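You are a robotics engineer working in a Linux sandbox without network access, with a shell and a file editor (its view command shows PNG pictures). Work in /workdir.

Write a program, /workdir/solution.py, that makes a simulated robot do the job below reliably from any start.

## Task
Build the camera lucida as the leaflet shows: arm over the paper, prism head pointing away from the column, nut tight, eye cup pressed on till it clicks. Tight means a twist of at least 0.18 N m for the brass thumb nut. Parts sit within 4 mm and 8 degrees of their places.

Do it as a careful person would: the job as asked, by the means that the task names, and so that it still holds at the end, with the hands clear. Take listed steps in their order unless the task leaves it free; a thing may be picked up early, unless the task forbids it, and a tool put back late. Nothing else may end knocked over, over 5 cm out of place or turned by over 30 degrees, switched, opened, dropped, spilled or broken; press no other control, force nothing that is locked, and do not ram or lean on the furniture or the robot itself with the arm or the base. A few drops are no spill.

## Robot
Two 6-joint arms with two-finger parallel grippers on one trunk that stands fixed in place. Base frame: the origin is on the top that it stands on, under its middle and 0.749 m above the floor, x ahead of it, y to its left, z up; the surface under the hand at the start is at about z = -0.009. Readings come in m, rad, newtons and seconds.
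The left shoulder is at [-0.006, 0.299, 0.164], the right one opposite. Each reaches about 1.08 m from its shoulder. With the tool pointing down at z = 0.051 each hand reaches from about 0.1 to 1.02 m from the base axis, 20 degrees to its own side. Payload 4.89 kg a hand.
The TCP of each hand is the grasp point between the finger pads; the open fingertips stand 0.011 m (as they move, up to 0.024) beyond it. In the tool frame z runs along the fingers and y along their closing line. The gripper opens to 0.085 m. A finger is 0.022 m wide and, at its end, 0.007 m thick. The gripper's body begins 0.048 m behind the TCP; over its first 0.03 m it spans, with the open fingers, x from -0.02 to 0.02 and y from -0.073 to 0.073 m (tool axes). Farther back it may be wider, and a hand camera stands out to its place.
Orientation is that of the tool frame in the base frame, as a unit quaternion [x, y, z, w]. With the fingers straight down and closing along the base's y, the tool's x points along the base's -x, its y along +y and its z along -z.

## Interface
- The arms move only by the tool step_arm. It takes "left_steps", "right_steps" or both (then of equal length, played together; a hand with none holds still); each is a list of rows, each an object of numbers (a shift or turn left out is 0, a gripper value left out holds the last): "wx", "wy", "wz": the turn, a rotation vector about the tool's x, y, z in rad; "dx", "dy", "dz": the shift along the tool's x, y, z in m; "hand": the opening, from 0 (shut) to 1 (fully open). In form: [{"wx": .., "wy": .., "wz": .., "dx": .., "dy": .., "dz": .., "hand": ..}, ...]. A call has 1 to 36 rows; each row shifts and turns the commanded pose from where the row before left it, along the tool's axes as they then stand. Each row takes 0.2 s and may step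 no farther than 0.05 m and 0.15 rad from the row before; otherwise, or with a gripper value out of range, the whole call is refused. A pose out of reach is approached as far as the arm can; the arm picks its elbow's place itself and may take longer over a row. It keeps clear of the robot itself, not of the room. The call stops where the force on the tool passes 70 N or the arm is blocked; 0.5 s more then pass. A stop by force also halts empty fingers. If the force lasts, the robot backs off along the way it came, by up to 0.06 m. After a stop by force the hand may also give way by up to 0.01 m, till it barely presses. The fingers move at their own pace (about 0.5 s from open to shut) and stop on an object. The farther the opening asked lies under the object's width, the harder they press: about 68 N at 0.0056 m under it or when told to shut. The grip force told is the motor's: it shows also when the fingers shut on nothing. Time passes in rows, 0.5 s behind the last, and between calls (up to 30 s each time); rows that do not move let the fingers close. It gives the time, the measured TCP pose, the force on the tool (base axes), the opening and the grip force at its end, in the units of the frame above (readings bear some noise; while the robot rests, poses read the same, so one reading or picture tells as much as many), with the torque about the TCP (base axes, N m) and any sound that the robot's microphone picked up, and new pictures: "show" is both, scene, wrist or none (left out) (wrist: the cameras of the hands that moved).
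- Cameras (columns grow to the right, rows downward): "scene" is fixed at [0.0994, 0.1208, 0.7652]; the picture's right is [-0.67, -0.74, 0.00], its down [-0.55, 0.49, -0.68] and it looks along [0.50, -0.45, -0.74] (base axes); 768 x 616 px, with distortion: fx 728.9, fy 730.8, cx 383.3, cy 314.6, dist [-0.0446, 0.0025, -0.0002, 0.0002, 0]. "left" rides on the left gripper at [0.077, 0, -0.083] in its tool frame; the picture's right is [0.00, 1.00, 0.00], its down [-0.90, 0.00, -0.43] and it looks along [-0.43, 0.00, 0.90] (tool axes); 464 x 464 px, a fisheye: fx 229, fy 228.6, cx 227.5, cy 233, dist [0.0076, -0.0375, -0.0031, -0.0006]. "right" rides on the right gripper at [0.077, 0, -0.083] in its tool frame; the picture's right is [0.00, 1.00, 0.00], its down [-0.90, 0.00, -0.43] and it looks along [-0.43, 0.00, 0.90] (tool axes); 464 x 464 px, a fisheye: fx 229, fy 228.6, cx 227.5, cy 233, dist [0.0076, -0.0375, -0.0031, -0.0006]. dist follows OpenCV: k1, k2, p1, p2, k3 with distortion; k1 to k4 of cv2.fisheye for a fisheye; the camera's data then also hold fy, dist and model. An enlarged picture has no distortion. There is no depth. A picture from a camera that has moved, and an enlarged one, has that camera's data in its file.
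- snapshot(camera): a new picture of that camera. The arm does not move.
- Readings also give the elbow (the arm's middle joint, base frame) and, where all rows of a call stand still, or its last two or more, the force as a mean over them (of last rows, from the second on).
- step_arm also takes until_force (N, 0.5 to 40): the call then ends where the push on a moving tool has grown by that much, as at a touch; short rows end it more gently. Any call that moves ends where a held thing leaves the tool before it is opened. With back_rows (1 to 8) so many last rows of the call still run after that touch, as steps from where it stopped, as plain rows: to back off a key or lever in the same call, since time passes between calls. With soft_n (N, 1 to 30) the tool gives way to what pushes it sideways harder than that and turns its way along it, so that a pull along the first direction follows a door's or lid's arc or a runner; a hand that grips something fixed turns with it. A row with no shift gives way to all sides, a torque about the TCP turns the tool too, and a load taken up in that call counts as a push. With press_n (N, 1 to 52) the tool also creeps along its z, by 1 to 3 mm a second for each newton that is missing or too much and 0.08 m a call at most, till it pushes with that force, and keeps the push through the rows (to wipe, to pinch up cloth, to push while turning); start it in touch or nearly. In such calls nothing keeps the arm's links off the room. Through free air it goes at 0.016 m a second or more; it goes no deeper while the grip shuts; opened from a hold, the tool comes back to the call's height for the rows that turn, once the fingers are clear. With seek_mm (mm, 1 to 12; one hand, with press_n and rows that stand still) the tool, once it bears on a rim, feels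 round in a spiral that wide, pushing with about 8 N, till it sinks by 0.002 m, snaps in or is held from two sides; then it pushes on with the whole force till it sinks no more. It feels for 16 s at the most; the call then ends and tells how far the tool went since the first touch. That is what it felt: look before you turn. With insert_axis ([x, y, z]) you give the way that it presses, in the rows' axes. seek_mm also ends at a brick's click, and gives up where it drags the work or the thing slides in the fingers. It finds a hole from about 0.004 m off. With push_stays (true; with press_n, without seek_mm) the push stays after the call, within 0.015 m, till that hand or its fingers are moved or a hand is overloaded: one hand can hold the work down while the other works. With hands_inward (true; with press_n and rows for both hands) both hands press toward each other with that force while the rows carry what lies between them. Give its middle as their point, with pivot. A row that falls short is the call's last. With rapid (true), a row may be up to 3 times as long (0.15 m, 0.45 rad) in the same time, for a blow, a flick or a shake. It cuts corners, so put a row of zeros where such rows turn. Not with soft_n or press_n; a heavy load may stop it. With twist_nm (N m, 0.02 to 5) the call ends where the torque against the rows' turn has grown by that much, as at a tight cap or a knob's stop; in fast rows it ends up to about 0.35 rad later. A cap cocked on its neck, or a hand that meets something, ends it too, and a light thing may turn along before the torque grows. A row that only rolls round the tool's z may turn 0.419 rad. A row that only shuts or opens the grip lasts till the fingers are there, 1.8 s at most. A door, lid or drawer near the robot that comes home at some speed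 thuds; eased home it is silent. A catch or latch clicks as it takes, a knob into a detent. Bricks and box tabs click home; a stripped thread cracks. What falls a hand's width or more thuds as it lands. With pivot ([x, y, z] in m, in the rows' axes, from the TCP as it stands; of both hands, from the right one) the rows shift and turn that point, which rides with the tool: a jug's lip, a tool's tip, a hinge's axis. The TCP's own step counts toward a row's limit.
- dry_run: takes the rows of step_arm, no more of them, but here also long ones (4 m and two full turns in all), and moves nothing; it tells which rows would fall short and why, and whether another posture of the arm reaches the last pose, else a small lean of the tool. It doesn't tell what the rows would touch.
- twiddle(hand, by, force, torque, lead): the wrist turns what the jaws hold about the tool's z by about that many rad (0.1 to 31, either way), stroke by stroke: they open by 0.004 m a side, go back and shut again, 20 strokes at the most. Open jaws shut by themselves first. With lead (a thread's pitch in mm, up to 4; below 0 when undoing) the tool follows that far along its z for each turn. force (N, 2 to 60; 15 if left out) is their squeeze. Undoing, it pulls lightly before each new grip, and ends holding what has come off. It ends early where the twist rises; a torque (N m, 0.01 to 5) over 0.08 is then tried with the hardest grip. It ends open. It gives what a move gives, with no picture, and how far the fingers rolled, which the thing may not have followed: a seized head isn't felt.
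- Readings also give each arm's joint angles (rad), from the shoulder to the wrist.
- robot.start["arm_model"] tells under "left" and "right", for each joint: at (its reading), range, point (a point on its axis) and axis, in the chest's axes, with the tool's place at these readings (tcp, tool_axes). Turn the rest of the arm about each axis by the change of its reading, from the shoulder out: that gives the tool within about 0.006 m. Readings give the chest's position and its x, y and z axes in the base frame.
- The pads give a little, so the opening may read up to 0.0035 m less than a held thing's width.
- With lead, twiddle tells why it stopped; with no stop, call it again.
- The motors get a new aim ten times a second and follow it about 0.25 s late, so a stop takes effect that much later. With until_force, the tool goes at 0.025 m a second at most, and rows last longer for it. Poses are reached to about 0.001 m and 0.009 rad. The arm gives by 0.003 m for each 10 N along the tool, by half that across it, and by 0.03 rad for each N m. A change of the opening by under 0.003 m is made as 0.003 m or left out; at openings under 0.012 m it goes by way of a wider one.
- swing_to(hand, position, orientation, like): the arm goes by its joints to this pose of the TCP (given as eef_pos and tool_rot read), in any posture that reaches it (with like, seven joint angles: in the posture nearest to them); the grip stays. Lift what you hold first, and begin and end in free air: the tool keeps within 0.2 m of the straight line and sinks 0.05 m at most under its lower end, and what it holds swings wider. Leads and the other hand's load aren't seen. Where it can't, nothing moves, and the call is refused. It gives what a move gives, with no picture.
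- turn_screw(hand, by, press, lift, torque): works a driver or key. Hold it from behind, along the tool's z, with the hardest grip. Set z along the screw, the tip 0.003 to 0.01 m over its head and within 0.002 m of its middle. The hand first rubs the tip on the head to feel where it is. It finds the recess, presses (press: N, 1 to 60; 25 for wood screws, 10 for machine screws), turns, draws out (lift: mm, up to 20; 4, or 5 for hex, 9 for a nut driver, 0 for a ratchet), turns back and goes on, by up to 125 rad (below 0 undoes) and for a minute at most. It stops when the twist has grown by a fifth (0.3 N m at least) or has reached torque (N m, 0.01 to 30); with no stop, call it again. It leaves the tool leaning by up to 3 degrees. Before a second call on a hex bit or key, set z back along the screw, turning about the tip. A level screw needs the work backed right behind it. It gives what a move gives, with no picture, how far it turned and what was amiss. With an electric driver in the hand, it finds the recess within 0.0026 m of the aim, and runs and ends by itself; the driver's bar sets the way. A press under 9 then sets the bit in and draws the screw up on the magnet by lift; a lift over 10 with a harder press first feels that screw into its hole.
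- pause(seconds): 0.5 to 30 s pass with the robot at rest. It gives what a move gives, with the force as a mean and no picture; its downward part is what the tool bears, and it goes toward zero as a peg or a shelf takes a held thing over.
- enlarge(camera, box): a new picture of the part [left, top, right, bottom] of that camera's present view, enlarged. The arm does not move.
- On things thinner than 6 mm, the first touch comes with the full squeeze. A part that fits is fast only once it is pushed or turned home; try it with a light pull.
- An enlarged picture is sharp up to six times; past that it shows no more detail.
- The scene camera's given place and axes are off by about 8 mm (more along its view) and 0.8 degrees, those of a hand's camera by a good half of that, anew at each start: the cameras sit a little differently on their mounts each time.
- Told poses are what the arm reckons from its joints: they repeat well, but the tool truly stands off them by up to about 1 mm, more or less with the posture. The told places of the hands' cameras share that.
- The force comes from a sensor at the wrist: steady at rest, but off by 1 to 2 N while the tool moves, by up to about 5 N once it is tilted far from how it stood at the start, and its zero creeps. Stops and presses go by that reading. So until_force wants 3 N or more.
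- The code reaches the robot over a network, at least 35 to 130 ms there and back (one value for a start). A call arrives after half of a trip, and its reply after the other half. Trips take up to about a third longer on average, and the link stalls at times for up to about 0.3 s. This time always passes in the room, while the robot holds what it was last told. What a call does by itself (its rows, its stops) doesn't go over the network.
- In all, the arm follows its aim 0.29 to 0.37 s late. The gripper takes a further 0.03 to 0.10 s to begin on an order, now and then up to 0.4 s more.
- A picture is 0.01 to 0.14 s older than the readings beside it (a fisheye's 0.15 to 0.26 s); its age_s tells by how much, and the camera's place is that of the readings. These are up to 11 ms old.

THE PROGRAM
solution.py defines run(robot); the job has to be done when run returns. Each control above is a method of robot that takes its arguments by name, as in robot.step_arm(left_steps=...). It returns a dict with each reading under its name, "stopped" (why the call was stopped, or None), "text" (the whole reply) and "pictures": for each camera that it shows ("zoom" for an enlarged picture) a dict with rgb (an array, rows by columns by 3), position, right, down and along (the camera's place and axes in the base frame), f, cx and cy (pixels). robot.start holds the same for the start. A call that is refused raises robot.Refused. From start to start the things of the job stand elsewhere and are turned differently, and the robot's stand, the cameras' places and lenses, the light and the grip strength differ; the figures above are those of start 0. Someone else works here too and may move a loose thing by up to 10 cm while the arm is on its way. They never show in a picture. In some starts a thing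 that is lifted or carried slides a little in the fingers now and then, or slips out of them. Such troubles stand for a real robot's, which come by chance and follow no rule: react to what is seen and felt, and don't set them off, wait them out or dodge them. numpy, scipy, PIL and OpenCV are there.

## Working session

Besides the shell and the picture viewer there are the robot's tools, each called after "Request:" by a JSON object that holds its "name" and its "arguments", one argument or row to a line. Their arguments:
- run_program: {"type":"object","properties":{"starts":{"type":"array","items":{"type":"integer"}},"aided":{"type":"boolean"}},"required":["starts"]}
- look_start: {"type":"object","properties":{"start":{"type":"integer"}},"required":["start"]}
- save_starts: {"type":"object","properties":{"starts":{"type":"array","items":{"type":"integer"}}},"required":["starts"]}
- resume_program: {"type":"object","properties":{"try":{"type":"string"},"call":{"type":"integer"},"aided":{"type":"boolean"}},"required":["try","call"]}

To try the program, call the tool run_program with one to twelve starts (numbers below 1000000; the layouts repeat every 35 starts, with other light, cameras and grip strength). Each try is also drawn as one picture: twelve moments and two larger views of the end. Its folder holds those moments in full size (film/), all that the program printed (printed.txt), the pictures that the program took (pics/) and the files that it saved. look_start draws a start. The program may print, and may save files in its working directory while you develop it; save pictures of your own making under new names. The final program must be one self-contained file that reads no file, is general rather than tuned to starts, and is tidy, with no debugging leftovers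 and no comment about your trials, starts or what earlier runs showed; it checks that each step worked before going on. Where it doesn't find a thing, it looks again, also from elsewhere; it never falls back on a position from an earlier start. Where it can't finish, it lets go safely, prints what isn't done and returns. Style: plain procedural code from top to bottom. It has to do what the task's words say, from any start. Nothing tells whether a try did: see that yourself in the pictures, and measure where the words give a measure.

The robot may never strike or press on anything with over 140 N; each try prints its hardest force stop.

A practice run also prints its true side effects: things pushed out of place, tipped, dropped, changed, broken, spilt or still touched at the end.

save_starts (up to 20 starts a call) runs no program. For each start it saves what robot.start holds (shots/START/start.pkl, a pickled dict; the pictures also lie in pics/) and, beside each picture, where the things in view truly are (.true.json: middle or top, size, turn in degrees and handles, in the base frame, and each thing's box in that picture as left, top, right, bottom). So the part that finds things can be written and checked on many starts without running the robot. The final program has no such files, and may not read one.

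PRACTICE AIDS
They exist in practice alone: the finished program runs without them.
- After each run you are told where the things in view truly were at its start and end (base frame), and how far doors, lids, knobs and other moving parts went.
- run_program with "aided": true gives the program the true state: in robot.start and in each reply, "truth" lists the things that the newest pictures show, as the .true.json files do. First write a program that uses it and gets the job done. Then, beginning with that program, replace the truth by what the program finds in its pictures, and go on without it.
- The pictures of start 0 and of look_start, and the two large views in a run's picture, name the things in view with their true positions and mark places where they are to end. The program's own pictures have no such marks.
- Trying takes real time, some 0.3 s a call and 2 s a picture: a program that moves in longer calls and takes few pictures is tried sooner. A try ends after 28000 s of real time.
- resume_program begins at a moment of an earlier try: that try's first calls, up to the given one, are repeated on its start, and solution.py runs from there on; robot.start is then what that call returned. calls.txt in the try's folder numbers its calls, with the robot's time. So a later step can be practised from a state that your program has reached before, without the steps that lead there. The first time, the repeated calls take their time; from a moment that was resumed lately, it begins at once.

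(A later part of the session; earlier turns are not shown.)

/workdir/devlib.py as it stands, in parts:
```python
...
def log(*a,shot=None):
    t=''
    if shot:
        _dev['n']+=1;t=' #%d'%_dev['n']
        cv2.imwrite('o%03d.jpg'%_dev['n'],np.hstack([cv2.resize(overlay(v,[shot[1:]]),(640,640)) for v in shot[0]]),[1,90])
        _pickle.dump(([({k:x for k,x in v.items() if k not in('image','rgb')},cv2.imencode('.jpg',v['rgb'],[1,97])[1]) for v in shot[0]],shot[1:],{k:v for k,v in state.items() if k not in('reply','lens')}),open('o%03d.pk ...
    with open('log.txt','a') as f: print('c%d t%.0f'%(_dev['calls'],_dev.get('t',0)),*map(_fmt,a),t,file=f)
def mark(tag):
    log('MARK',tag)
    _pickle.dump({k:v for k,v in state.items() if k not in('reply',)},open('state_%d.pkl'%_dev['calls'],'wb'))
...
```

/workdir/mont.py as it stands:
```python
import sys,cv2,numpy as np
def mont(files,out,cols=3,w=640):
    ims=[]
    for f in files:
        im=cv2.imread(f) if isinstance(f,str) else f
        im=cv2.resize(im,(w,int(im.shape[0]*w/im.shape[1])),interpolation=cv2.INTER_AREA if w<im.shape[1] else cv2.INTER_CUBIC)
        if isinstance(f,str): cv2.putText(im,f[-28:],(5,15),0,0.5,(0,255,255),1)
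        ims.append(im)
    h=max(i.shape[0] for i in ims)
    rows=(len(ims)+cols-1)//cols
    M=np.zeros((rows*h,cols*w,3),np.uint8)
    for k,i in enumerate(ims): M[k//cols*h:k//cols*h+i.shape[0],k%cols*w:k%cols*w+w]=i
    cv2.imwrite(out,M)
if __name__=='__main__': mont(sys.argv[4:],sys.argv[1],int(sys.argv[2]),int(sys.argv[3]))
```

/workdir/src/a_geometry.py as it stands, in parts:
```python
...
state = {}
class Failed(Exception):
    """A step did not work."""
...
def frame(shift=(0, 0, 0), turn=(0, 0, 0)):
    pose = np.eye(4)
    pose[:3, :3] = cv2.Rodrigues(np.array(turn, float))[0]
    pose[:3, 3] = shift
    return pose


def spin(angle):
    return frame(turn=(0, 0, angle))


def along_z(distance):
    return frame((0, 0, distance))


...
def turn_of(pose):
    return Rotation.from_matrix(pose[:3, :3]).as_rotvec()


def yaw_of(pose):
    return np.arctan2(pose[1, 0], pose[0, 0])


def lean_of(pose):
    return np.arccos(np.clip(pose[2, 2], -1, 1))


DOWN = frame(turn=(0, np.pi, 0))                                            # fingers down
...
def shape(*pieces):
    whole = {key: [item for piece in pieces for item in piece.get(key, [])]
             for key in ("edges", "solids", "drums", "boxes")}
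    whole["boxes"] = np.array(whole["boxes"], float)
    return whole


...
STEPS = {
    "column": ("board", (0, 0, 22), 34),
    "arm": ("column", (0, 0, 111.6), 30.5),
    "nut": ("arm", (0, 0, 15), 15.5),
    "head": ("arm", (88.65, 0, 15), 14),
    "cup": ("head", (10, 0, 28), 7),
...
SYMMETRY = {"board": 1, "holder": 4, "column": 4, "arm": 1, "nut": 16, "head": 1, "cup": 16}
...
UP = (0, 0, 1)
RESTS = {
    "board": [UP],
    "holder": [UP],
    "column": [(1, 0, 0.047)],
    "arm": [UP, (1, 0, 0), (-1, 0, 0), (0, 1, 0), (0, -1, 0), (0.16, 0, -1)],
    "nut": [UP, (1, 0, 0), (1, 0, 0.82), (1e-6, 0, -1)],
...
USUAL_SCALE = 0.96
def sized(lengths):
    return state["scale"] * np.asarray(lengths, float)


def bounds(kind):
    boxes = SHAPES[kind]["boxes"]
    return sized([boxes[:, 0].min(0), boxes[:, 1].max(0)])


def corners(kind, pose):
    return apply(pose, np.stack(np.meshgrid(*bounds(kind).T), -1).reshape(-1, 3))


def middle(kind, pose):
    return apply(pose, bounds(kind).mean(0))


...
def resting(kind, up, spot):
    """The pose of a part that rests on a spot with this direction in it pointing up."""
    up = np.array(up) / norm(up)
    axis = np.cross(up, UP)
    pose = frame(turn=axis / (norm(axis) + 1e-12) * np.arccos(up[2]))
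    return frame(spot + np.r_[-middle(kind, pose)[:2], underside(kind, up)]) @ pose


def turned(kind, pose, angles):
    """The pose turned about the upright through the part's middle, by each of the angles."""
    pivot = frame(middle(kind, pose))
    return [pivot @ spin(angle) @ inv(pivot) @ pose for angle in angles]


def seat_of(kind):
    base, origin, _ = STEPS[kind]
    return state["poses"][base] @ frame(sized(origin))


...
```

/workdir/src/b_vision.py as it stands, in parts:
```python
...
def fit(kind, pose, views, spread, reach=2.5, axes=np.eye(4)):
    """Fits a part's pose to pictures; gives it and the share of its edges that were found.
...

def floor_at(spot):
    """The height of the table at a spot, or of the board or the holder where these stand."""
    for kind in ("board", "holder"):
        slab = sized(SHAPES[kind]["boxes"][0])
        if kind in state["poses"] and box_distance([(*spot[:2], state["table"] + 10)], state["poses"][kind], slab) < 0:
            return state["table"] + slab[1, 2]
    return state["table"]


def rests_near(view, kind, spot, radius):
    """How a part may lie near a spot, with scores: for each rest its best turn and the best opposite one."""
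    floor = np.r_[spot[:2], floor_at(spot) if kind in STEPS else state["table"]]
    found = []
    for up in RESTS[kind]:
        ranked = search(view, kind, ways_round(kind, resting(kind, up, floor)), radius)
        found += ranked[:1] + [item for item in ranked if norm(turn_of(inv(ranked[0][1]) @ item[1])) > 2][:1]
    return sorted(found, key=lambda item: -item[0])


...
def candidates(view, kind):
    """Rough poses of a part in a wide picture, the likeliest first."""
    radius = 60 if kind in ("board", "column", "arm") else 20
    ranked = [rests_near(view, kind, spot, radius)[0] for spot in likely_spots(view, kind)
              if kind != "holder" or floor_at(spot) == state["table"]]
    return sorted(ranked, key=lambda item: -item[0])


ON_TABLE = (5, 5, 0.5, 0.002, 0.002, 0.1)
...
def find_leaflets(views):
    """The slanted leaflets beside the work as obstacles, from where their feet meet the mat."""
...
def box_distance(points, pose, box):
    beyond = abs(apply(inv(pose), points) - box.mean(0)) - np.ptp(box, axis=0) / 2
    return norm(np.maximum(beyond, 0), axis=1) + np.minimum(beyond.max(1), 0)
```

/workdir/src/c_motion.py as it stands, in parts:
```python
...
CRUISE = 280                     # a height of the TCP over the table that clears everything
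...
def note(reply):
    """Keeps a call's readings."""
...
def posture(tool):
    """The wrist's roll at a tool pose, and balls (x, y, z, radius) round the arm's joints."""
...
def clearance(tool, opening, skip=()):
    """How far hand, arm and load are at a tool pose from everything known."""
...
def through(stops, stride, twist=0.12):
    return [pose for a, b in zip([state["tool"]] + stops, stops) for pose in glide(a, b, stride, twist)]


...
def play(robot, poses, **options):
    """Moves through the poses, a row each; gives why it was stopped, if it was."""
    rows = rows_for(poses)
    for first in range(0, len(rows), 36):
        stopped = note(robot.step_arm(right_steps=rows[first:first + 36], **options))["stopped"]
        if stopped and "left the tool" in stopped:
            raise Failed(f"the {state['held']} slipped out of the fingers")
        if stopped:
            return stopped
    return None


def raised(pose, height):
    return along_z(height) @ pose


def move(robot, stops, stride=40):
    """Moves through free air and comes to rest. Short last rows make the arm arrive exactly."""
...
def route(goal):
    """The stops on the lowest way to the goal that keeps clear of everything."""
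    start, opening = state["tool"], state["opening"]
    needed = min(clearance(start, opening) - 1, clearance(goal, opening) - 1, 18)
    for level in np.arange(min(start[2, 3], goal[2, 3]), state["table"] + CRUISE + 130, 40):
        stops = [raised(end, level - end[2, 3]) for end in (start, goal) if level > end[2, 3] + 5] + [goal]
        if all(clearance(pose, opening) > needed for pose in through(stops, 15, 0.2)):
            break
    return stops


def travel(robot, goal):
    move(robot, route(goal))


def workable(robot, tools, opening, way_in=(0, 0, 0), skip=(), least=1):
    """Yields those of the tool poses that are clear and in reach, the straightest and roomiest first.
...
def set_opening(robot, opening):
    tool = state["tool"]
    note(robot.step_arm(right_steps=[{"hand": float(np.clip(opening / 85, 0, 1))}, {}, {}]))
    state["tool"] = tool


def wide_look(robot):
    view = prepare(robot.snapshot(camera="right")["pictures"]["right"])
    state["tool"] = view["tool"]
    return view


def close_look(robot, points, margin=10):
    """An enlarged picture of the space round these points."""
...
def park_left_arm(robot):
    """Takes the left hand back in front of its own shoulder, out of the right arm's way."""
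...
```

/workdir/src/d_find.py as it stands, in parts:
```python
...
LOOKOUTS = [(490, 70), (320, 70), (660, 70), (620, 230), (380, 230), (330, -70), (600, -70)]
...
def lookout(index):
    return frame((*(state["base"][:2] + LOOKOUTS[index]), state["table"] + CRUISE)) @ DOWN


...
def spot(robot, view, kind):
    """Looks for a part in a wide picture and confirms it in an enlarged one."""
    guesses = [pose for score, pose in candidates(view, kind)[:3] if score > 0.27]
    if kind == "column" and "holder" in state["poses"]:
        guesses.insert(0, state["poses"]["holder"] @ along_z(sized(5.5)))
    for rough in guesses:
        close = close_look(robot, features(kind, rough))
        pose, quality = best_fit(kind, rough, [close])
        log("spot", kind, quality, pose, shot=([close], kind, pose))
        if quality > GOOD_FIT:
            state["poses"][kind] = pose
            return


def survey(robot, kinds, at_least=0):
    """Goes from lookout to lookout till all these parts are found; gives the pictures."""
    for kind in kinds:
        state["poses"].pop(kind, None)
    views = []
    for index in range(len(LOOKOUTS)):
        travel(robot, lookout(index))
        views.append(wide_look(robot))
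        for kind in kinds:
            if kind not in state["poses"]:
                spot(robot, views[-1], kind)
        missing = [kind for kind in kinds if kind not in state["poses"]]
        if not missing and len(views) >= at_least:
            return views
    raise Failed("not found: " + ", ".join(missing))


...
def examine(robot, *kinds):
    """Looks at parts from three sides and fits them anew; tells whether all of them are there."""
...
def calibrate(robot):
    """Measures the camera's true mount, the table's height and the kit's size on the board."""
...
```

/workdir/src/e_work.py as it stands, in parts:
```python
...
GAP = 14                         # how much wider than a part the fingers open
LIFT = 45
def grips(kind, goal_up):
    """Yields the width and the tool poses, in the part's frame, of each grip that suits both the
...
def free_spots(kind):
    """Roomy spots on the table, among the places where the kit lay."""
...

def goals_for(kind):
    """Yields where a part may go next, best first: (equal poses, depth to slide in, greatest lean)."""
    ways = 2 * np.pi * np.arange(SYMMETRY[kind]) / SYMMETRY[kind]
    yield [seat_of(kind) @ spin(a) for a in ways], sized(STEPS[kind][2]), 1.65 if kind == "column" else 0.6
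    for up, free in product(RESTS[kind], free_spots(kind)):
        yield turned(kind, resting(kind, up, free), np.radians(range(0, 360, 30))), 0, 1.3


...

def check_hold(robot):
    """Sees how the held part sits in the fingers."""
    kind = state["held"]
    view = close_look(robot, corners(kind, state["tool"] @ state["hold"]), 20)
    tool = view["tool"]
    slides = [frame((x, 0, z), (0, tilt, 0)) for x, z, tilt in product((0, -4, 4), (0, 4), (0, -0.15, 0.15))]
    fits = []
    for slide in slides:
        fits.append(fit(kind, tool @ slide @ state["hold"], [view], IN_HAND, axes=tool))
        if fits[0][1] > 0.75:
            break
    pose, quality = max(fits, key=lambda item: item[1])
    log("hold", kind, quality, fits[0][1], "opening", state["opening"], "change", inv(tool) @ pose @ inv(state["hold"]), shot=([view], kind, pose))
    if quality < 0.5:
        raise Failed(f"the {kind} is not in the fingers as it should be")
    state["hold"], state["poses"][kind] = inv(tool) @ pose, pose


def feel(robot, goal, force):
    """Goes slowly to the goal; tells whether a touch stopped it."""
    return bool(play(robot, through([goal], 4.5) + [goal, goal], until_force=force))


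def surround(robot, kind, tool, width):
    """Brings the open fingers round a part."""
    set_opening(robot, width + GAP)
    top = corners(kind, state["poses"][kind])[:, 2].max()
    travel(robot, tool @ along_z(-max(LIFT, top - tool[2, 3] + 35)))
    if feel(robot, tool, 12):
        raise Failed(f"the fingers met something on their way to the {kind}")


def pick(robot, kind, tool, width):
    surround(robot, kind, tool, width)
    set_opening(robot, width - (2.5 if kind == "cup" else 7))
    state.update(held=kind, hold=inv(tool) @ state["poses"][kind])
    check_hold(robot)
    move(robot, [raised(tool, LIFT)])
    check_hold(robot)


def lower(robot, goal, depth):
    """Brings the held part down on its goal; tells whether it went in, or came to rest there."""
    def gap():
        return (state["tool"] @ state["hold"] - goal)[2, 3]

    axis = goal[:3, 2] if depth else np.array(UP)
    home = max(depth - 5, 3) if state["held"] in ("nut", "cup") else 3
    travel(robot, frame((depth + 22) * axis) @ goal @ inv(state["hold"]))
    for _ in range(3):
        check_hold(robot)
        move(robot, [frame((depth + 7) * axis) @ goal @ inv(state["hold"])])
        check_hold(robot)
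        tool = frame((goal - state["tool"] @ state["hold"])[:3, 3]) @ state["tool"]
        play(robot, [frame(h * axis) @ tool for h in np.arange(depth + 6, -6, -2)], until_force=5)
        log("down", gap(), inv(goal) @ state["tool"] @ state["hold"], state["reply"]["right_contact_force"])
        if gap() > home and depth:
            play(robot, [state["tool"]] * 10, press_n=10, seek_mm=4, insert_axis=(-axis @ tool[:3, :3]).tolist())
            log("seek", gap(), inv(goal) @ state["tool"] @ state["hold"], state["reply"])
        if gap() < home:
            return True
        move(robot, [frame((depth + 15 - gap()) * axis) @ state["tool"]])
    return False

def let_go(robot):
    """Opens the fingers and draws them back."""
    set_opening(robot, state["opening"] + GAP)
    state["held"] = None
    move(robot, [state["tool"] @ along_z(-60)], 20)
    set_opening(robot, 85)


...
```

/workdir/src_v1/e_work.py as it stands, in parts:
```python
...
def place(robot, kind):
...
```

```bash
cd /workdir && grep "calib view" runs/016_start0/log.txt; tail -22 runs/016_start2/log.txt | cut -c1-250; R=runs/016_start2; python3 mont.py m1.png 1 1500 $R/o029.jpg $R/o035.jpg
```

```text
c14 t23 calib view 0.95 <588.91 -394.13 -12.17|0.2 -0.3 178.6>  #4
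c17 t31 calib view 0.24 <590.89 -371.68 -16.52|0.5 0.7 171.0>  #5
c20 t37 calib view 0.24 <593.44 -376.33 -15.50|0.2 0.7 168.3>  #6
c23 t43 calib view 0.21 <601.66 -352.98 -15.42|0.2 -0.7 -176.4>  #7
c26 t50 calib view 0.20 <594.26 -407.23 -21.14|0.3 -0.3 178.1>  #8
c29 t54 calib view 0.20 <599.68 -357.34 -16.74|-0.1 -0.7 176.1>  #9
c32 t60 calib view 0.35 <586.81 -399.27 -9.94|0.1 0.3 166.5>  #10
c117 t248 misfit arm <1.22 -0.19 0.92|2.5 -0.0 0.1> 
c117 t248 MARK fasten arm 
c117 t248 MARK nut 
c127 t276   fits [0.89 0.89 0.89 0.30 0.23 0.25 0.24 0.19] 
c127 t276 examine nut 0.89 <640.98 -392.06 -3.50|-0.0 0.1 0.1> change <1.00 -0.76 -1.35|0.2 -0.1 0.1>  #30
c127 t276 misfit nut <-66.10 -117.57 -150.17|-2.5 -0.1 -169.3> 
c129 t276 plan nut depth 15.05 width 25.24 tool <640.97 -392.03 23.32|0.0 -0.1 -179.9>v end <546.78 -494.03 170.41|2.5 -0.5 169.4>v rolls -0.19 -0.25 
c134 t293 hold nut 0.93 0.93 opening 24.80 change <-0.57 0.08 1.63|0.2 0.0 0.0>  #31
c136 t295 hold nut 0.95 0.95 opening 24.80 change <-0.11 0.03 0.15|-0.3 0.0 0.0>  #32
c138 t300 hold nut 0.95 0.95 opening 24.80 change <0.03 -0.01 -0.03|-0.0 0.0 -0.0>  #33
c140 t302 hold nut 0.95 0.95 opening 24.80 change <-0.06 -0.00 0.08|-0.0 0.0 -0.0>  #34
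c141 t304 down 12.49 <0.58 -0.11 12.48|-0.0 0.2 -0.3> [0.20 -0.30 1.00] 
c142 t322   ! {'the right tool went since the first touch': [0.0007, 0.0002, -0.0004]} 
c142 t322 seek 2.09 <1.45 -0.21 2.03|0.3 0.9 -1.0> {'contact_force': [-4.4, -4.1, 10.1], 'mean force': [0.45, -1.22, 7.64], 'wrist_torque': [-0.22, 0.25, 0.02], 'gripper_width': 0.0248, 'grip_force': 55.6, 'the right tool went since the first touch':
c154 t349   fits [0.75 0.74] 
c154 t349 examine nut 0.75 <545.14 -495.04 147.95|-0.1 0.1 169.4> change <2.50 1.29 2.36|-2.4 -0.0 0.0>  #35
c154 t349 misfit nut <2.41 1.29 4.45|-2.4 -0.0 0.0> 
c156 t349 plan nut depth 15.05 width 25.24 tool <545.11 -495.01 174.77|0.1 -0.1 169.4>v end <546.78 -494.03 170.41|2.5 -0.5 169.4>v rolls -0.24 -0.25 
c161 t365 hold nut 0.84 0.84 opening 24.80 change <-0.29 0.06 1.81|-0.3 0.0 -0.0>  #36
c163 t367 hold nut 0.82 0.82 opening 24.80 change <0.06 0.03 -0.07|-0.1 0.0 -0.0>  #37
c165 t369 hold nut 0.87 0.87 opening 24.80 change <-0.01 -0.01 -0.00|0.1 0.0 -0.0>  #38
c166 t371 FAILED nut the arm did not arrive (out of reach) <547.70 -494.60 208.00|2.6 -0.6 169.3>v 
```

View /workdir/m1.png

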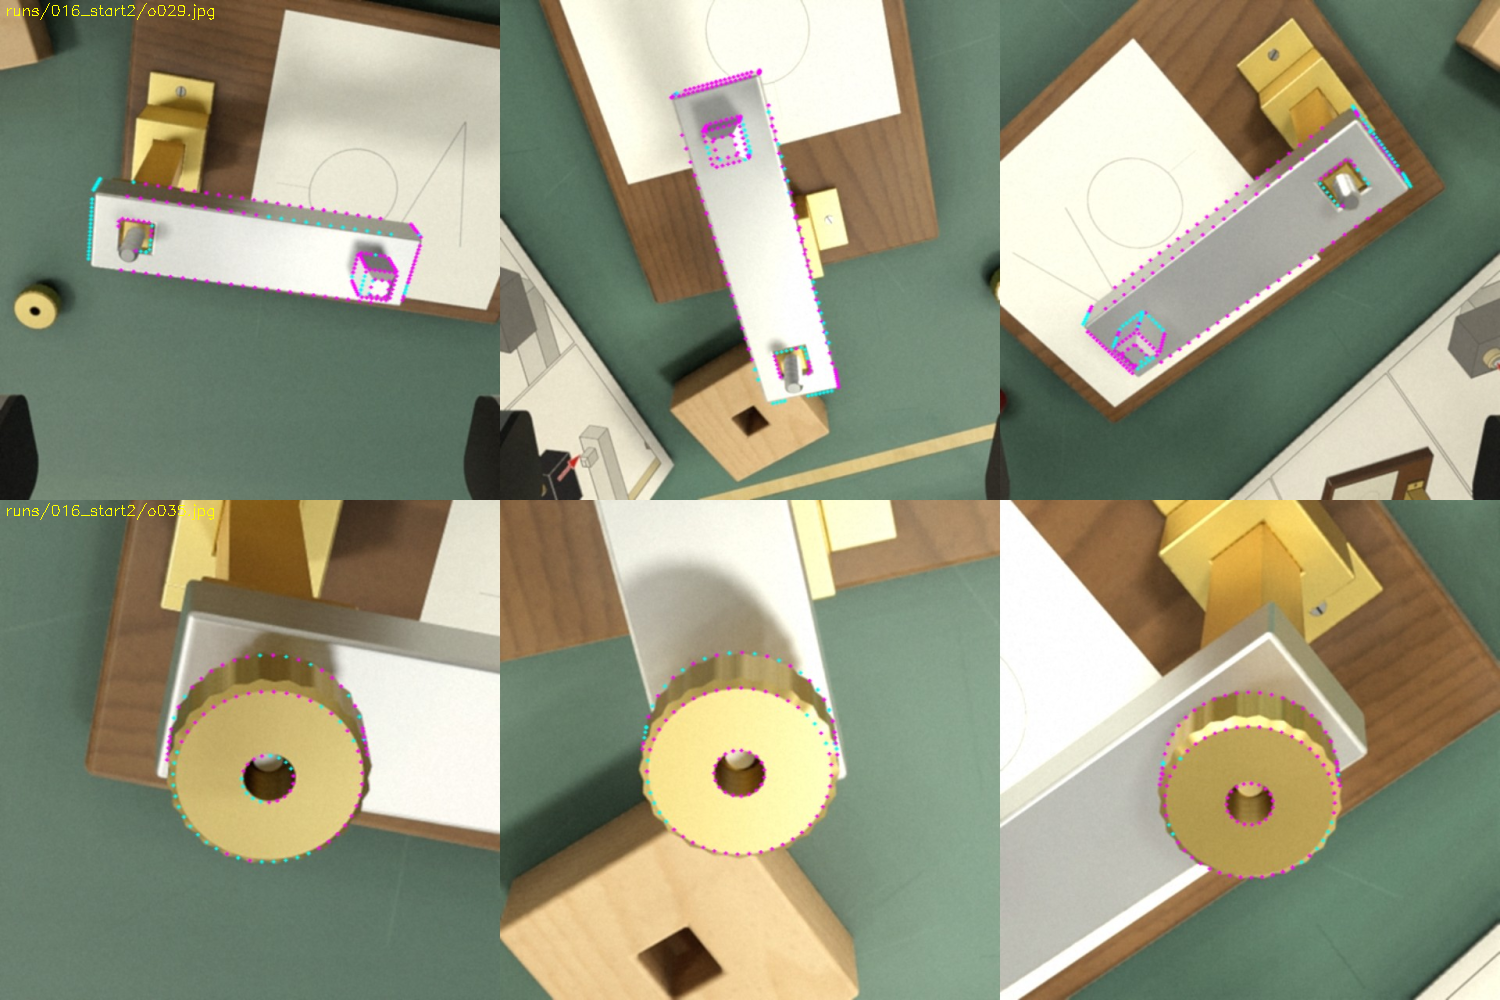

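```bash
cd /workdir && python3 - <<'E'
p='/workdir/src/a_geometry.py'; s=open(p).read()
s=s.replace('''"nut": ("arm", (0, 0, 15), 15.5)''','''"nut": ("column", (0, 0, 126.6), 15.5)''')
open(p,'w').write(s)

p='/workdir/src/b_vision.py'; s=open(p).read()
a=s.index('def floor_at'); b=s.index('    found = []\n    for up in')
s=s[:a]+'''def covers(kind, spot):
    """Tells whether the board or the holder stands at a spot."""
    point = [(*spot[:2], state["table"] + 10)]
    return kind in state["poses"] and box_distance(point, state["poses"][kind], bounds(kind))[0] < 0


def rests_near(view, kind, spot, radius):
    """How a part may lie near a spot, with scores: for each rest its best turn and the best opposite one."""
    floor = np.r_[spot[:2], state["table"]]
    if kind in STEPS:
        floor[2] += sized(22 * covers("board", spot) + 27 * covers("holder", spot))
'''+s[b:]
s=s.replace('floor_at(spot) == state["table"]','not covers("board", spot)')
open(p,'w').write(s)

p='/workdir/src/d_find.py'; s=open(p).read()
s=s.replace('''            state["poses"][kind] = pose
            return
''','''            state["poses"][kind] = pose
            return True
    return False
''')
a=s.index('    for kind in kinds:\n        state["poses"].pop'); b=s.index('        if not missing and')
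s=s[:a]+'''    missing, views = list(kinds), []
    for index in range(len(LOOKOUTS)):
        travel(robot, lookout(index))
        views.append(wide_look(robot))
        missing = [kind for kind in missing if not spot(robot, views[-1], kind)]
'''+s[b:]
open(p,'w').write(s)

p='/workdir/src/c_motion.py'; s=open(p).read()
s=s.replace('''np.arange(min(start[2, 3], goal[2, 3]), state["table"] + CRUISE + 130, 40)''','''max(start[2, 3], goal[2, 3]) + np.arange(0, 400, 40)''')
s=s.replace('''        if all(clearance(pose, opening) > needed for pose in through(stops, 15, 0.2)):
''','''        if level > state["table"] + CRUISE + 90 or all(
                clearance(pose, opening) > needed for pose in through(stops, 15, 0.2)):
''')
s=s.replace('''            raise Failed(f"the {state['held']} slipped out of the fingers")
''','''            state["held"] = None
            raise Failed("it slipped out of the fingers")
''')
open(p,'w').write(s)

p='/workdir/src/e_work.py'; s=open(p).read()
a=s.index('def goals_for'); b=s.index('def check_hold')
s=s[:a]+'''def options(kind):
    """Yields where a part may go next, best first: (equal poses, depth to slide in, greatest lean)."""
    ways = 2 * np.pi * np.arange(SYMMETRY[kind]) / SYMMETRY[kind]
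    yield [seat_of(kind) @ spin(a) for a in ways], sized(STEPS[kind][2]), 1.65 if kind == "column" else 0.6
    for up, free in product(RESTS[kind], free_spots(kind)):
        yield turned(kind, resting(kind, up, free), np.radians(range(0, 360, 30))), 0, 1.3


def goal_for(robot, kind, hold, width, option):
    """The best of an option's poses to which a part can be brought with this hold, or None."""
    goals, depth, most = option
    tools = [goal @ inv(hold) for goal in goals if lean_of(goal @ inv(hold) @ DOWN) < most]
    return next((tool @ hold for tool in workable(robot, tools, width + GAP, (0, 0, depth + 22), [kind], -1)), None)


def plan(robot, kind):
    """Chooses a grip with which a part can be brought to its seat, or else to a handier rest."""
    pose = state["poses"][kind]
    for option in options(kind):
        goal = option[0][0]
        for width, tools in grips(kind, goal[2, :3]):
            tools = [pose @ tool for tool in tools if lean_of(goal @ tool @ DOWN) < option[2]]
            for tool in workable(robot, tools, width + GAP, (0, 0, LIFT), [kind], 0.5):
                if goal_for(robot, kind, inv(tool) @ pose, width, option) is not None:
                    log("plan", kind, "depth", option[1], "width", width, "tool", tool, "roll", posture(tool)[0])
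                    return tool, width
    raise Failed("there is no way to grip it")


'''+s[b:]
a=s.index('def surround')
s=s[:a]+'''def surround(robot, kind, tool, width):
    """Brings the open fingers round a part, if it is still in its place."""
    pose = state["poses"][kind]
    set_opening(robot, width + GAP)
    travel(robot, raised(tool, max(LIFT, corners(kind, pose)[:, 2].max() - tool[2, 3] + 35)))
    view = close_look(robot, corners(kind, pose), 20)
    seen, quality = fit(kind, pose, [view], (3, 3, 0.5, 0.01, 0.01, 0.05))
    log("still there", kind, quality, seen[:3, 3] - pose[:3, 3], shot=([view], kind, seen))
    if quality < 0.45 or norm(middle(kind, seen) - middle(kind, pose)) > 3:
        raise Failed("it has been moved")
    if feel(robot, tool, 10):
        raise Failed("the fingers met something on their way to it")


def pick(robot, kind):
    tool, width = plan(robot, kind)
    surround(robot, kind, tool, width)
    set_opening(robot, width - (2.5 if kind == "cup" else 7))
    state.update(held=kind, hold=inv(state["tool"]) @ state["poses"][kind])
    check_hold(robot)
    move(robot, [raised(tool, LIFT)])
    check_hold(robot)


def check_board(robot, goal):
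    """Makes sure that the board still stands where it was measured."""
    board = state["poses"]["board"]
    view = close_look(robot, corners("board", board))
    seen, quality = fit("board", board, [view], ON_TABLE)
    shift = (seen @ inv(board) @ goal - goal)[:2, 3]
    log("board check", quality, shift, shot=([view], "board", seen))
    if quality < 0.45 or norm(shift) > 1.5:
        raise Failed("the board has moved")


def put_down(robot, goal, depth):
    """Brings the held part down on its goal and lets go once it has gone in, or rests there."""
    def gap():
        return (state["tool"] @ state["hold"] - goal)[2, 3]

    kind = state["held"]
    axis = goal[:3, 2] if depth else np.array(UP)
    enough = depth - 4 if depth and kind in FASTENED else 3 if depth else 12
    travel(robot, frame((depth + 22) * axis) @ goal @ inv(state["hold"]))
    check_hold(robot)
    if depth:
        check_board(robot, goal)
    move(robot, [frame((depth + 7) * axis) @ goal @ inv(state["hold"])])
    check_hold(robot)
    tool = frame((goal - state["tool"] @ state["hold"])[:3, 3]) @ state["tool"]
    play(robot, [frame(h * axis) @ tool for h in np.arange(depth + 6, -6, -2)], until_force=5)
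    log("down", gap(), inv(goal) @ state["tool"] @ state["hold"], state["reply"]["right_contact_force"])
    for help_ in ({}, {"seek_mm": 3}):
        if depth and gap() > enough:
            play(robot, [state["tool"]] * 10, press_n=10, insert_axis=(-axis @ tool[:3, :3]).tolist(), **help_)
            log("seek", help_, gap(), inv(goal) @ state["tool"] @ state["hold"], state["reply"])
    if gap() > enough:
        raise Failed("it did not go all the way down")
    state["poses"][kind] = raised(seat_of(kind), gap()) if depth else goal
    let_go(robot)


def let_go(robot):
    """Opens the fingers and draws them up."""
    set_opening(robot, state["opening"] + GAP)
    state["held"] = None
    move(robot, [raised(state["tool"], 30) @ along_z(-30)], 20)
    set_opening(robot, 85)


def carry(robot, kind):
    """Takes the held part to the best place that its hold allows."""
    for option in options(kind):
        goal = goal_for(robot, kind, state["hold"], state["opening"], option)
        if goal is not None:
            return put_down(robot, goal, option[1])
    raise Failed("there is nowhere to put it")


def seated(kind, proud=3):
    """Tells whether a part is on its seat, standing no higher than so much above it."""
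    off = inv(seat_of(kind)) @ state["poses"][kind]
    way = 2 * np.pi / SYMMETRY[kind]
    angle = lean_of(off) if SYMMETRY[kind] > 4 else norm(turn_of(off @ spin(-way * round(yaw_of(off) / way))))
    log("seated?", kind, off)
    return norm(off[:2, 3]) < 3 and -4 < off[2, 3] < proud and angle < 0.12


def from_the_top(robot, kind):
    width, tools = next(grips(kind, UP))
    tools = [frame(state["poses"][kind][:3, 3]) @ tool for tool in tools if lean_of(tool @ DOWN) < 0.1]
    for tool in workable(robot, tools, width + GAP, (0, 0, LIFT), STEPS):
        surround(robot, kind, tool, width)
        return width
    raise Failed("it is out of reach")


def tighten(robot):
    from_the_top(robot, "nut")
    for _ in range(5):
        note(robot.twiddle(hand="right", by=25, force=20, torque=0.3, lead=1.0))
        log("twiddle", state["reply"], inv(seat_of("nut")) @ state["tool"])
        if state["reply"]["stopped"]:
            break
    let_go(robot)


def press(robot):
    width = from_the_top(robot, "cup")
    set_opening(robot, width - 7)
    for force in (10, 20, 30, 40, 50):
        note(robot.step_arm(right_steps=[{}] * 8, press_n=force))
        log("press", force, state["reply"], inv(seat_of("cup")) @ state["tool"])
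        if "click" in str(state["reply"].get("heard")):
            break
    let_go(robot)


FASTENED = {"nut": tighten, "cup": press}


def locate(robot, kind):
    """Measures where a part is, together with what it goes on if it is near that."""
    near = norm((state["poses"][kind] - seat_of(kind))[:3, 3]) < 20
    kinds = dict.fromkeys([kind, STEPS[kind][0], *state["built"][-1:], "board"] if near else [kind])
    if not examine(robot, *kinds):
        survey(robot, [kind])
        if not examine(robot, kind):
            raise Failed("it was not seen clearly")


def find_work(robot, base):
    """Finds the board again, with all that is built on it."""
    before = state["poses"]["board"]
    survey(robot, ["board"])
    for kind in state["built"]:
        state["poses"][kind] = state["poses"]["board"] @ inv(before) @ state["poses"][kind]
    if not examine(robot, *dict.fromkeys([base, "board"])):
        raise Failed(f"the {base} was not seen clearly")


def mount(robot, kind):
    for _ in range(5):
        if not state["held"]:
            locate(robot, kind)
            if seated(kind, 10 if kind in FASTENED else 3):
                break
            pick(robot, kind)
        carry(robot, kind)
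    else:
        raise Failed("it did not go into place")
    if kind in FASTENED:
        mark("fasten " + kind)
        FASTENED[kind](robot)
        locate(robot, kind)
        seated(kind)
    state["built"].append(kind)


def get_ready(robot):
    state["leaflets"] = find_leaflets(survey(robot, ["board", "holder", "column"], 3))
    calibrate(robot)
    survey(robot, ["holder", *STEPS], 3)
    state["places"] = [middle(*item) for item in state["poses"].items()]
    state["far end"] = np.max(state["places"], 0)[0]


def run(robot):
    state.clear()
    state.update(poses={}, leaflets=[], held=None, mount=np.eye(4), scale=USUAL_SCALE, table=-5.0, calibrated=False,
                 lens=robot.start["pictures"]["right"], built=[],
                 base=1000 * np.add(robot.start["chest position"], robot.start["arm_model"]["right"]["point"][0]))
    state["far end"] = np.inf
    note(robot.start)
    park_left_arm(robot)
    move(robot, [raised(state["tool"], max(350 - state["tool"][2, 3], 0)), raised(lookout(0), 70)])
    try:
        get_ready(robot)
    except Failed as trouble:
        log("FAILED", str(trouble))
        get_ready(robot)
    work(robot)


def work(robot):
    for kind in STEPS:
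        if kind in state["built"]:
            continue
        mark(kind)
        for attempt in range(4):
            try:
                if attempt:
                    move(robot, [raised(state["tool"], 45)])
                    if not state["held"]:
                        set_opening(robot, 85)
                    find_work(robot, STEPS[kind][0])
                mount(robot, kind)
                break
            except Failed as trouble:
                log("FAILED", kind, str(trouble), state["tool"])
                mark("failed")
                if "not found" in str(trouble) or "no way" in str(trouble):
                    return
        else:
            return


'''
open(p,'w').write(s)
E
python3 build.py
```

```text
(no output)
```

Request:
{"name": "run_program", "arguments": {
  "starts": [0,2],
  "aided": true
}}

```text
start 0: the program ran to its end; ended at 801 s after 318 calls; force stops 0; side effects: none; picture: runs/017_start0/film.png
truly, at the start (base frame, m): lucida board middle [0.508, -0.392, 0.017], turned 178.0 degrees; brass column middle [0.701, -0.332, 0.062], turned 179.0 degrees; prism arm middle [0.659, -0.206, 0.004], turned 121.0 degrees; prism head middle [0.293, -0.212, 0.007], turned -25.0 degrees; brass thumb nut middle [0.47, -0.227, -0.002], turned -43.0 degrees; eye cup middle [0.324, -0.407, -0.001], turned 43.0 degrees; leaflet middle [0.537, -0.627, 0.125], turned 180.0 degrees; column holder middle [0.701, -0.332, 0.004], turned 179.0 degrees
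truly, at the end (base frame, m): lucida board middle [0.508, -0.392, 0.017], turned 178.0 degrees; brass column middle [0.589, -0.395, 0.077], turned 178.0 degrees; prism arm middle [0.618, -0.226, 0.001], turned 129.0 degrees; prism head middle [0.293, -0.212, 0.007], turned -25.0 degrees; brass thumb nut middle [0.47, -0.227, -0.002], turned -43.0 degrees; eye cup middle [0.324, -0.407, -0.001], turned 43.0 degrees; leaflet middle [0.537, -0.627, 0.125], turned 180.0 degrees; column holder middle [0.701, -0.332, 0.004], turned 179.0 degrees

start 2: the program ran to its end; ended at 977 s after 466 calls; force stops 0; side effects: none; picture: runs/017_start2/film.png
truly, at the start (base frame, m): lucida board middle [0.464, -0.479, 0.023], turned 169.0 degrees; brass column middle [0.651, -0.563, 0.071], turned -171.0 degrees; prism arm middle [0.544, -0.267, 0.01], turned 55.0 degrees; prism head middle [0.306, -0.397, 0.013], turned 105.0 degrees; brass thumb nut middle [0.641, -0.392, 0.003], turned -161.0 degrees; eye cup middle [0.291, -0.472, 0.004], turned 107.0 degrees; leaflet middle [0.464, -0.731, 0.13], turned -180.0 degrees
truly, at the end (base frame, m): lucida board middle [0.464, -0.479, 0.023], turned 169.0 degrees; brass column middle [0.549, -0.495, 0.087], turned 169.0 degrees; prism arm middle [0.51, -0.488, 0.141], turned 169.0 degrees; prism head middle [0.463, -0.48, 0.158], turned 170.0 degrees; brass thumb nut middle [0.548, -0.495, 0.15], turned 179.0 degrees; eye cup middle [0.453, -0.478, 0.177], turned 142.0 degrees; leaflet middle [0.464, -0.731, 0.13], turned -180.0 degrees; column holder middle [0.651, -0.563, 0.009], turned -171.0 degrees; grid pane middle [0.843, -0.495, 0.054], turned -97.0 degrees; pane holder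 middle [0.841, -0.495, 0.008], turned 173.0 degrees
```

```bash
cd /workdir; for s in 0 2; do W=330 ./lg 017_start$s "calibrated|seated\? [a-z]+ <-?[0-9]\.|down|seek|twiddle|press|FAILED|!|board check"; echo; done
```

```text
c33 t63 calibrated [1.13 0.13 6.58] [-0.05 -7.51 2.77] 927.81 <589.14 -394.81 -8.42|0.3 -0.3 178.4> 0.29 [0.94 0.77 0.84 0.90 0.81 0.93] 
c67 t136   ! {'stopped': 'stopped in row 5 (right hand): the held thing left the tool; the commanded pose is now the measured one'} 
c67 t136 FAILED column it slipped out of the fingers <701.70 -332.20 157.90|0.3 0.3 178.5>v 
c105 t218 board check 0.82 [-0.27 0.35]  #31
c108 t222 down 30.60 <0.46 0.32 30.60|-0.2 0.2 0.1> [-0.20 -0.10 -0.60] 
c109 t224 seek {} 0.80 <0.77 0.05 0.80|-0.2 0.3 0.1> {'contact_force': [-0.2, -0.8, 2.2], 'mean force': [-0.72, -0.05, -0.09], 'wrist_torque': [0.15, 0.02, 0.01], 'gripper_width': 0.0221, 'grip_force': 65.4} 
c124 t251 seated? column <-1.11 -0.56 0.64|0.6 0.4 -1.3> 
c146 t300   ! {'stopped': 'stopped in row 6 (right hand): the held thing left the tool; the commanded pose is now the measured one'} 
c146 t300 FAILED arm it slipped out of the fingers <662.00 -211.40 164.20|0.3 0.1 120.8>v 
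c200 t454 FAILED arm it was not seen clearly <631.85 -236.70 169.04|-0.2 -0.3 70.1>v 
c255 t610 FAILED arm it was not seen clearly <608.14 -208.60 91.99|-0.3 0.1 73.3>v 
c318 t801 FAILED arm it was not seen clearly <355.43 -547.58 177.03|0.1 0.1 17.2>v 

c33 t65 calibrated [-0.18 -3.44 4.21] [8.04 -1.51 -4.16] 972.83 <549.57 -494.85 -2.95|-0.3 0.0 169.7> 0.35 [0.91 0.76 0.89 0.87 0.78 0.58 0.82] 
c71 t141 board check 0.72 [-0.06 -0.03]  #24
c74 t148 down -0.97 <0.18 0.32 -0.97|0.1 -0.1 0.1> [0.00 -0.10 0.60] 
c89 t174 seated? column <0.15 -0.03 0.79|-0.1 0.1 -0.2> 
c115 t227 board check 0.71 [-0.24 -0.12]  #33
c118 t234 down -1.13 <-0.50 0.40 -1.13|0.1 -0.1 -0.0> [0.40 -0.30 -1.40] 
c136 t260 seated? arm <-0.54 0.34 0.26|1.6 -0.1 0.5> 
c160 t313 board check 0.73 [0.36 -0.49]  #43
c163 t318 down 3.72 <0.87 0.18 3.71|-0.0 -0.0 -0.3> [1.70 -0.30 0.50] 
c184 t344 seated? nut <0.24 0.30 6.96|0.4 -0.1 1.6> 
c190 t425 twiddle {'contact_force': [0.3, 0.1, 0.1], 'mean force': [0.37, 0.02, 0.15], 'wrist_torque': [0.0, 0.04, 0.0], 'gripper_width': 0.038, 'grip_force': 0.1, 'fingers rolled': 18.326, 'strokes': 7} <-0.76 -0.38 30.70|0.5 0.2 -159.7>v 
c191 t493 twiddle {'stopped': 'the twist at the wrist rose to the torque asked for', 'contact_force': [0.6, -0.1, 0.3], 'mean force': [0.92, -0.36, 0.39], 'wrist_torque': [0.04, 0.09, 0.0], 'gripper_width': 0.0376, 'grip_force': 0.0, 'fingers rolled': 13.003, 'strokes': 7} <-1.49 0.27 28.40|0.3 -0.2 -28.5>v 
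c212 t520 seated? nut <0.30 0.48 1.25|-0.3 -1.1 2.4> 
c236 t572 board check 0.70 [-0.21 0.18]  #59
c239 t578 down -1.91 <-0.56 -0.01 -1.92|0.4 -0.1 0.1> [0.80 0.20 1.90] 
c260 t603 seated? head <-1.14 -0.07 -0.22|-0.2 0.9 -0.1> 
c294 t655 board check 0.77 [0.38 -0.14]  #70
c297 t660 down -0.54 <0.56 0.21 -0.55|0.4 0.1 -0.1> [0.60 0.60 3.60] 
c315 t686 seated? cup <0.08 -0.23 1.92|-1.4 -0.2 3.2> 
c322 t704 press 10 {'contact_force': [-1.2, 0.3, 9.0], 'mean force': [-1.34, 0.26, 8.52], 'wrist_torque': [0.07, 0.14, 0.0], 'gripper_width': 0.0244, 'grip_force': 53.6} <-0.73 0.20 27.22|1.6 0.5 -11.3>v 
c323 t707   ! {'heard': 'snap'} 
c323 t707 press 20 {'contact_force': [-6.5, 0.8, 19.4], 'mean force': [-5.65, 1.01, 17.91], 'wrist_torque': [0.12, 0.15, 0.01], 'gripper_width': 0.0244, 'grip_force': 54.3, 'heard': 'snap'} <-0.10 0.33 25.94|1.7 0.6 -11.3>v 
c324 t709 press 30 {'contact_force': [-11.2, 2.5, 29.9], 'mean force': [-10.67, 2.26, 28.52], 'wrist_torque': [0.16, 0.2, 0.03], 'gripper_width': 0.0244, 'grip_force': 53.9} <0.18 0.49 25.75|1.6 0.6 -11.3>v 
c325 t711 press 40 {'contact_force': [-14.7, 3.3, 39.5], 'mean force': [-14.21, 3.13, 38.39], 'wrist_torque': [0.13, 0.18, 0.0], 'gripper_width': 0.0244, 'grip_force': 54.6} <0.55 0.77 25.26|1.5 0.8 -11.1>v 
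c326 t714 press 50 {'contact_force': [-18.7, 3.3, 49.1], 'mean force': [-18.78, 3.52, 48.39], 'wrist_torque': [-0.01, 0.24, -0.03], 'gripper_width': 0.0244, 'grip_force': 54.2} <0.98 0.75 24.78|1.5 1.1 -11.3>v 
c328 t718 FAILED cup the arm did not arrive (out of reach) <453.10 -477.70 234.60|-0.1 0.0 157.7>v 
c361 t772 seated? cup <-0.15 -0.16 0.41|0.1 -0.2 3.4> 
c368 t790 press 10 {'contact_force': [-1.4, 0.7, 8.5], 'mean force': [-1.66, 0.79, 8.72], 'wrist_torque': [0.07, 0.09, 0.02], 'gripper_width': 0.0244, 'grip_force': 53.4} <-0.94 -0.70 25.35|1.3 0.9 -12.1>v 
c369 t793 press 20 {'contact_force': [-7.8, 2.6, 19.9], 'mean force': [-6.02, 1.77, 18.53], 'wrist_torque': [0.03, 0.17, 0.02], 'gripper_width': 0.0244, 'grip_force': 53.5} <-0.93 -0.70 25.15|1.4 0.8 -12.1>v 
c370 t795 press 30 {'contact_force': [-12.1, 3.9, 31.9], 'mean force': [-10.31, 3.16, 28.81], 'wrist_torque': [0.04, 0.22, 0.03], 'gripper_width': 0.0244, 'grip_force': 53.8} <-0.43 -0.61 24.67|1.3 0.9 -12.1>v 
c371 t798 press 40 {'contact_force': [-15.5, 3.4, 41.5], 'mean force': [-13.95, 3.72, 38.62], 'wrist_torque': [-0.03, 0.29, -0.02], 'gripper_width': 0.0244, 'grip_force': 53.9} <0.47 -0.44 24.39|1.2 1.1 -12.2>v 
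c372 t800 press 50 {'contact_force': [-17.8, 4.0, 48.9], 'mean force': [-17.78, 4.31, 48.29], 'wrist_torque': [-0.11, 0.37, -0.03], 'gripper_width': 0.0244, 'grip_force': 53.6} <0.82 -0.07 23.91|1.3 1.4 -12.2>v 
c374 t805 FAILED cup the arm did not arrive (out of reach) <453.30 -477.10 233.40|0.0 -0.4 157.3>v 
c407 t858 seated? cup <0.02 -0.21 0.26|0.1 -0.7 12.1> 
c414 t876 press 10 {'contact_force': [-2.5, 0.9, 10.8], 'mean force': [-2.12, 0.98, 9.24], 'wrist_torque': [0.02, 0.07, 0.01], 'gripper_width': 0.0244, 'grip_force': 53.8} <-0.14 -1.25 25.64|0.4 1.4 -11.9>v 
c415 t879 press 20 {'contact_force': [-7.3, 2.1, 21.3], 'mean force': [-6.4, 1.96, 18.94], 'wrist_torque': [0.01, 0.18, 0.01], 'gripper_width': 0.0244, 'grip_force': 54.1} <0.08 -1.30 25.34|0.5 1.4 -11.9>v 
c416 t881 press 30 {'contact_force': [-9.9, 2.7, 28.7], 'mean force': [-10.52, 3.01, 28.45], 'wrist_torque': [0.02, 0.21, 0.01], 'gripper_width': 0.0244, 'grip_force': 54.1} <0.29 -1.36 25.24|0.5 1.5 -11.9>v 
c417 t883 press 40 {'contact_force': [-14.2, 4.4, 39.2], 'mean force': [-14.0, 4.33, 38.29], 'wrist_torque': [0.03, 0.26, 0.02], 'gripper_width': 0.0244, 'grip_force': 54.7} <0.62 -0.38 24.87|0.5 1.5 -11.9>v 
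c418 t886 press 50 {'contact_force': [-19.8, 5.1, 51.8], 'mean force': [-18.48, 4.6, 48.79], 'wrist_torque': [-0.12, 0.37, -0.03], 'gripper_width': 0.0244, 'grip_force': 54.8} <1.12 -0.27 24.18|0.4 1.9 -12.0>v 
c420 t890 FAILED cup the arm did not arrive (out of reach) <453.90 -477.00 234.30|-0.0 -0.2 157.5>v 
c453 t944 seated? cup <0.17 -0.14 0.44|-0.1 -0.4 15.9> 
c460 t962 press 10 {'contact_force': [-0.6, 0.2, 9.1], 'mean force': [-1.19, 0.29, 8.94], 'wrist_torque': [0.1, 0.12, 0.01], 'gripper_width': 0.0244, 'grip_force': 53.6} <0.24 -0.55 26.31|0.6 1.2 -11.7>v 
c461 t965 press 20 {'contact_force': [-6.4, 1.4, 19.9], 'mean force': [-5.16, 1.24, 18.45], 'wrist_torque': [0.13, 0.2, 0.0], 'gripper_width': 0.0244, 'grip_force': 54.1} <0.55 -0.59 26.01|0.5 1.2 -11.7>v 
c462 t967 press 30 {'contact_force': [-11.5, 3.0, 30.6], 'mean force': [-10.43, 2.59, 28.61], 'wrist_torque': [0.15, 0.31, 0.03], 'gripper_width': 0.0244, 'grip_force': 54.4} <0.69 -0.25 25.82|0.5 1.2 -11.6>v 
c463 t970 press 40 {'contact_force': [-13.2, 2.9, 40.1], 'mean force': [-13.6, 3.38, 38.1], 'wrist_torque': [0.1, 0.29, -0.03], 'gripper_width': 0.0244, 'grip_force': 54.6} <1.53 0.22 25.03|0.2 1.4 -11.7>v 
c464 t972 press 50 {'contact_force': [-17.0, 3.1, 48.6], 'mean force': [-17.0, 3.29, 47.44], 'wrist_torque': [0.02, 0.37, -0.04], 'gripper_width': 0.0244, 'grip_force': 54.6} <1.31 0.41 23.64|0.2 1.6 -11.9>v 
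c466 t977 FAILED cup the arm did not arrive (out of reach) <452.60 -478.10 233.60|-0.0 -0.2 157.4>v 
```

```bash
cd /workdir && grep -A28 "FAILED arm it slipped" runs/017_start0/log.txt | cut -c1-170; R=runs/017_start0; n=$(grep -A28 "FAILED arm it slipped" $R/log.txt | grep -E "(spot|examine) arm" | sed 's/.*#//' | xargs printf "$R/o%03d.jpg\n"); echo $n; python3 - $n <<'E'
import sys,cv2,numpy as np
from mont import mont
ims=[]
for f in sys.argv[1:]:
    im=cv2.imread(f); ims+=[im[:,i:i+640].copy() for i in range(0,im.shape[1],640)]
mont(ims[:12],'m1.png',4,450)
E
```

```text
c146 t300 FAILED arm it slipped out of the fingers <662.00 -211.40 164.20|0.3 0.1 120.8>v 
c146 t300 MARK failed 
c151 t308 spot board 0.95 <589.07 -394.94 -8.58|0.0 -0.1 178.2>  #39
c163 t330   fits [0.83 0.80] 
c163 t330 examine column 0.83 <589.38 -395.07 12.52|-0.0 -0.0 177.2> change <0.80 0.67 0.06|-0.5 -0.5 0.4>  #40
c163 t330 examine board 0.64 <589.27 -395.18 -8.16|-0.0 -0.0 178.3> change <-0.21 0.23 0.41|0.0 -0.0 0.1>  #41
c173 t359   fits [0.02 0.06 0.20 0.17 0.24 0.24 0.08 0.10 0.11 0.15] 
c173 t359 examine arm 0.24 <657.01 -215.16 83.16|-50.4 -39.2 -128.3> change <31.15 6.43 46.22|-8.8 79.9 116.2>  #42
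c176 t369   fits [0.33 0.30 0.15 0.15 0.30 0.16 0.15 0.17 0.16 0.13] 
c176 t369 spot arm 0.33 <411.99 -575.55 8.42|-9.2 1.0 174.1>v  #43
c177 t369   fits [0.14 0.24] 
c177 t369 spot arm 0.24 <456.12 -326.25 97.34|1.7 88.3 -161.1>v  #44
c178 t369   fits [0.40 0.51 0.51 0.34 0.45 0.38 0.36 0.40 0.34 0.37] 
c178 t369 spot arm 0.51 <644.56 -249.15 -3.48|-5.8 5.6 134.0>v  #45
c181 t385   fits [0.43 0.31 0.31 0.22 0.33 0.37 0.32 0.26 0.22 0.13] 
c181 t385 spot arm 0.43 <354.23 -576.67 6.52|8.9 1.1 5.3>v  #46
c182 t385   fits [0.13 0.11 0.16 0.17 0.29 0.30 0.12 0.13 0.07 0.17] 
c182 t385 spot arm 0.30 <235.91 -155.99 0.70|-83.9 -6.1 -83.9>  #47
c183 t385   fits [0.12 0.23] 
c183 t385 spot arm 0.23 <418.89 -325.95 94.95|1.7 88.3 -67.3>v  #48
c186 t403   fits [0.18 0.16 0.16 0.13 0.17 0.08 0.08 0.15 0.13 0.15] 
c186 t403 spot arm 0.18 <789.10 -635.80 2.46|-76.4 -13.6 -76.4>v  #49
c187 t403   fits [0.11 0.11 0.14 0.16 0.14 0.19 0.17 0.14 0.16 0.14] 
c187 t403 spot arm 0.19 <784.37 -614.85 7.30|-76.4 -13.6 103.6>v  #50
c188 t403   fits [0.34 0.32 0.29 0.32 0.26 0.32 0.32 0.20 0.24 0.28] 
c188 t403 spot arm 0.34 <632.17 -253.37 -6.16|50.7 39.3 129.3>  #51
c191 t420   fits [0.11 0.14 0.49 0.60 0.24 0.14 0.29 0.24 0.53 0.58] 
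c191 t420 spot arm 0.60 <642.16 -228.89 76.28|-50.8 -39.2 97.0>v  #52
c200 t454   fits [0.20 0.17 0.25 0.24 0.34 0.17 0.35 0.24 0.29 0.35] 
runs/017_start0/o042.jpg runs/017_start0/o043.jpg runs/017_start0/o044.jpg runs/017_start0/o045.jpg runs/017_start0/o046.jpg runs/017_start0/o047.jpg runs/017_start0/o048.jpg runs/017_start0/o049.jpg runs/017_start0/o050.jpg runs/017_start0/o051.jpg runs/017_start0/o052.jpg
```

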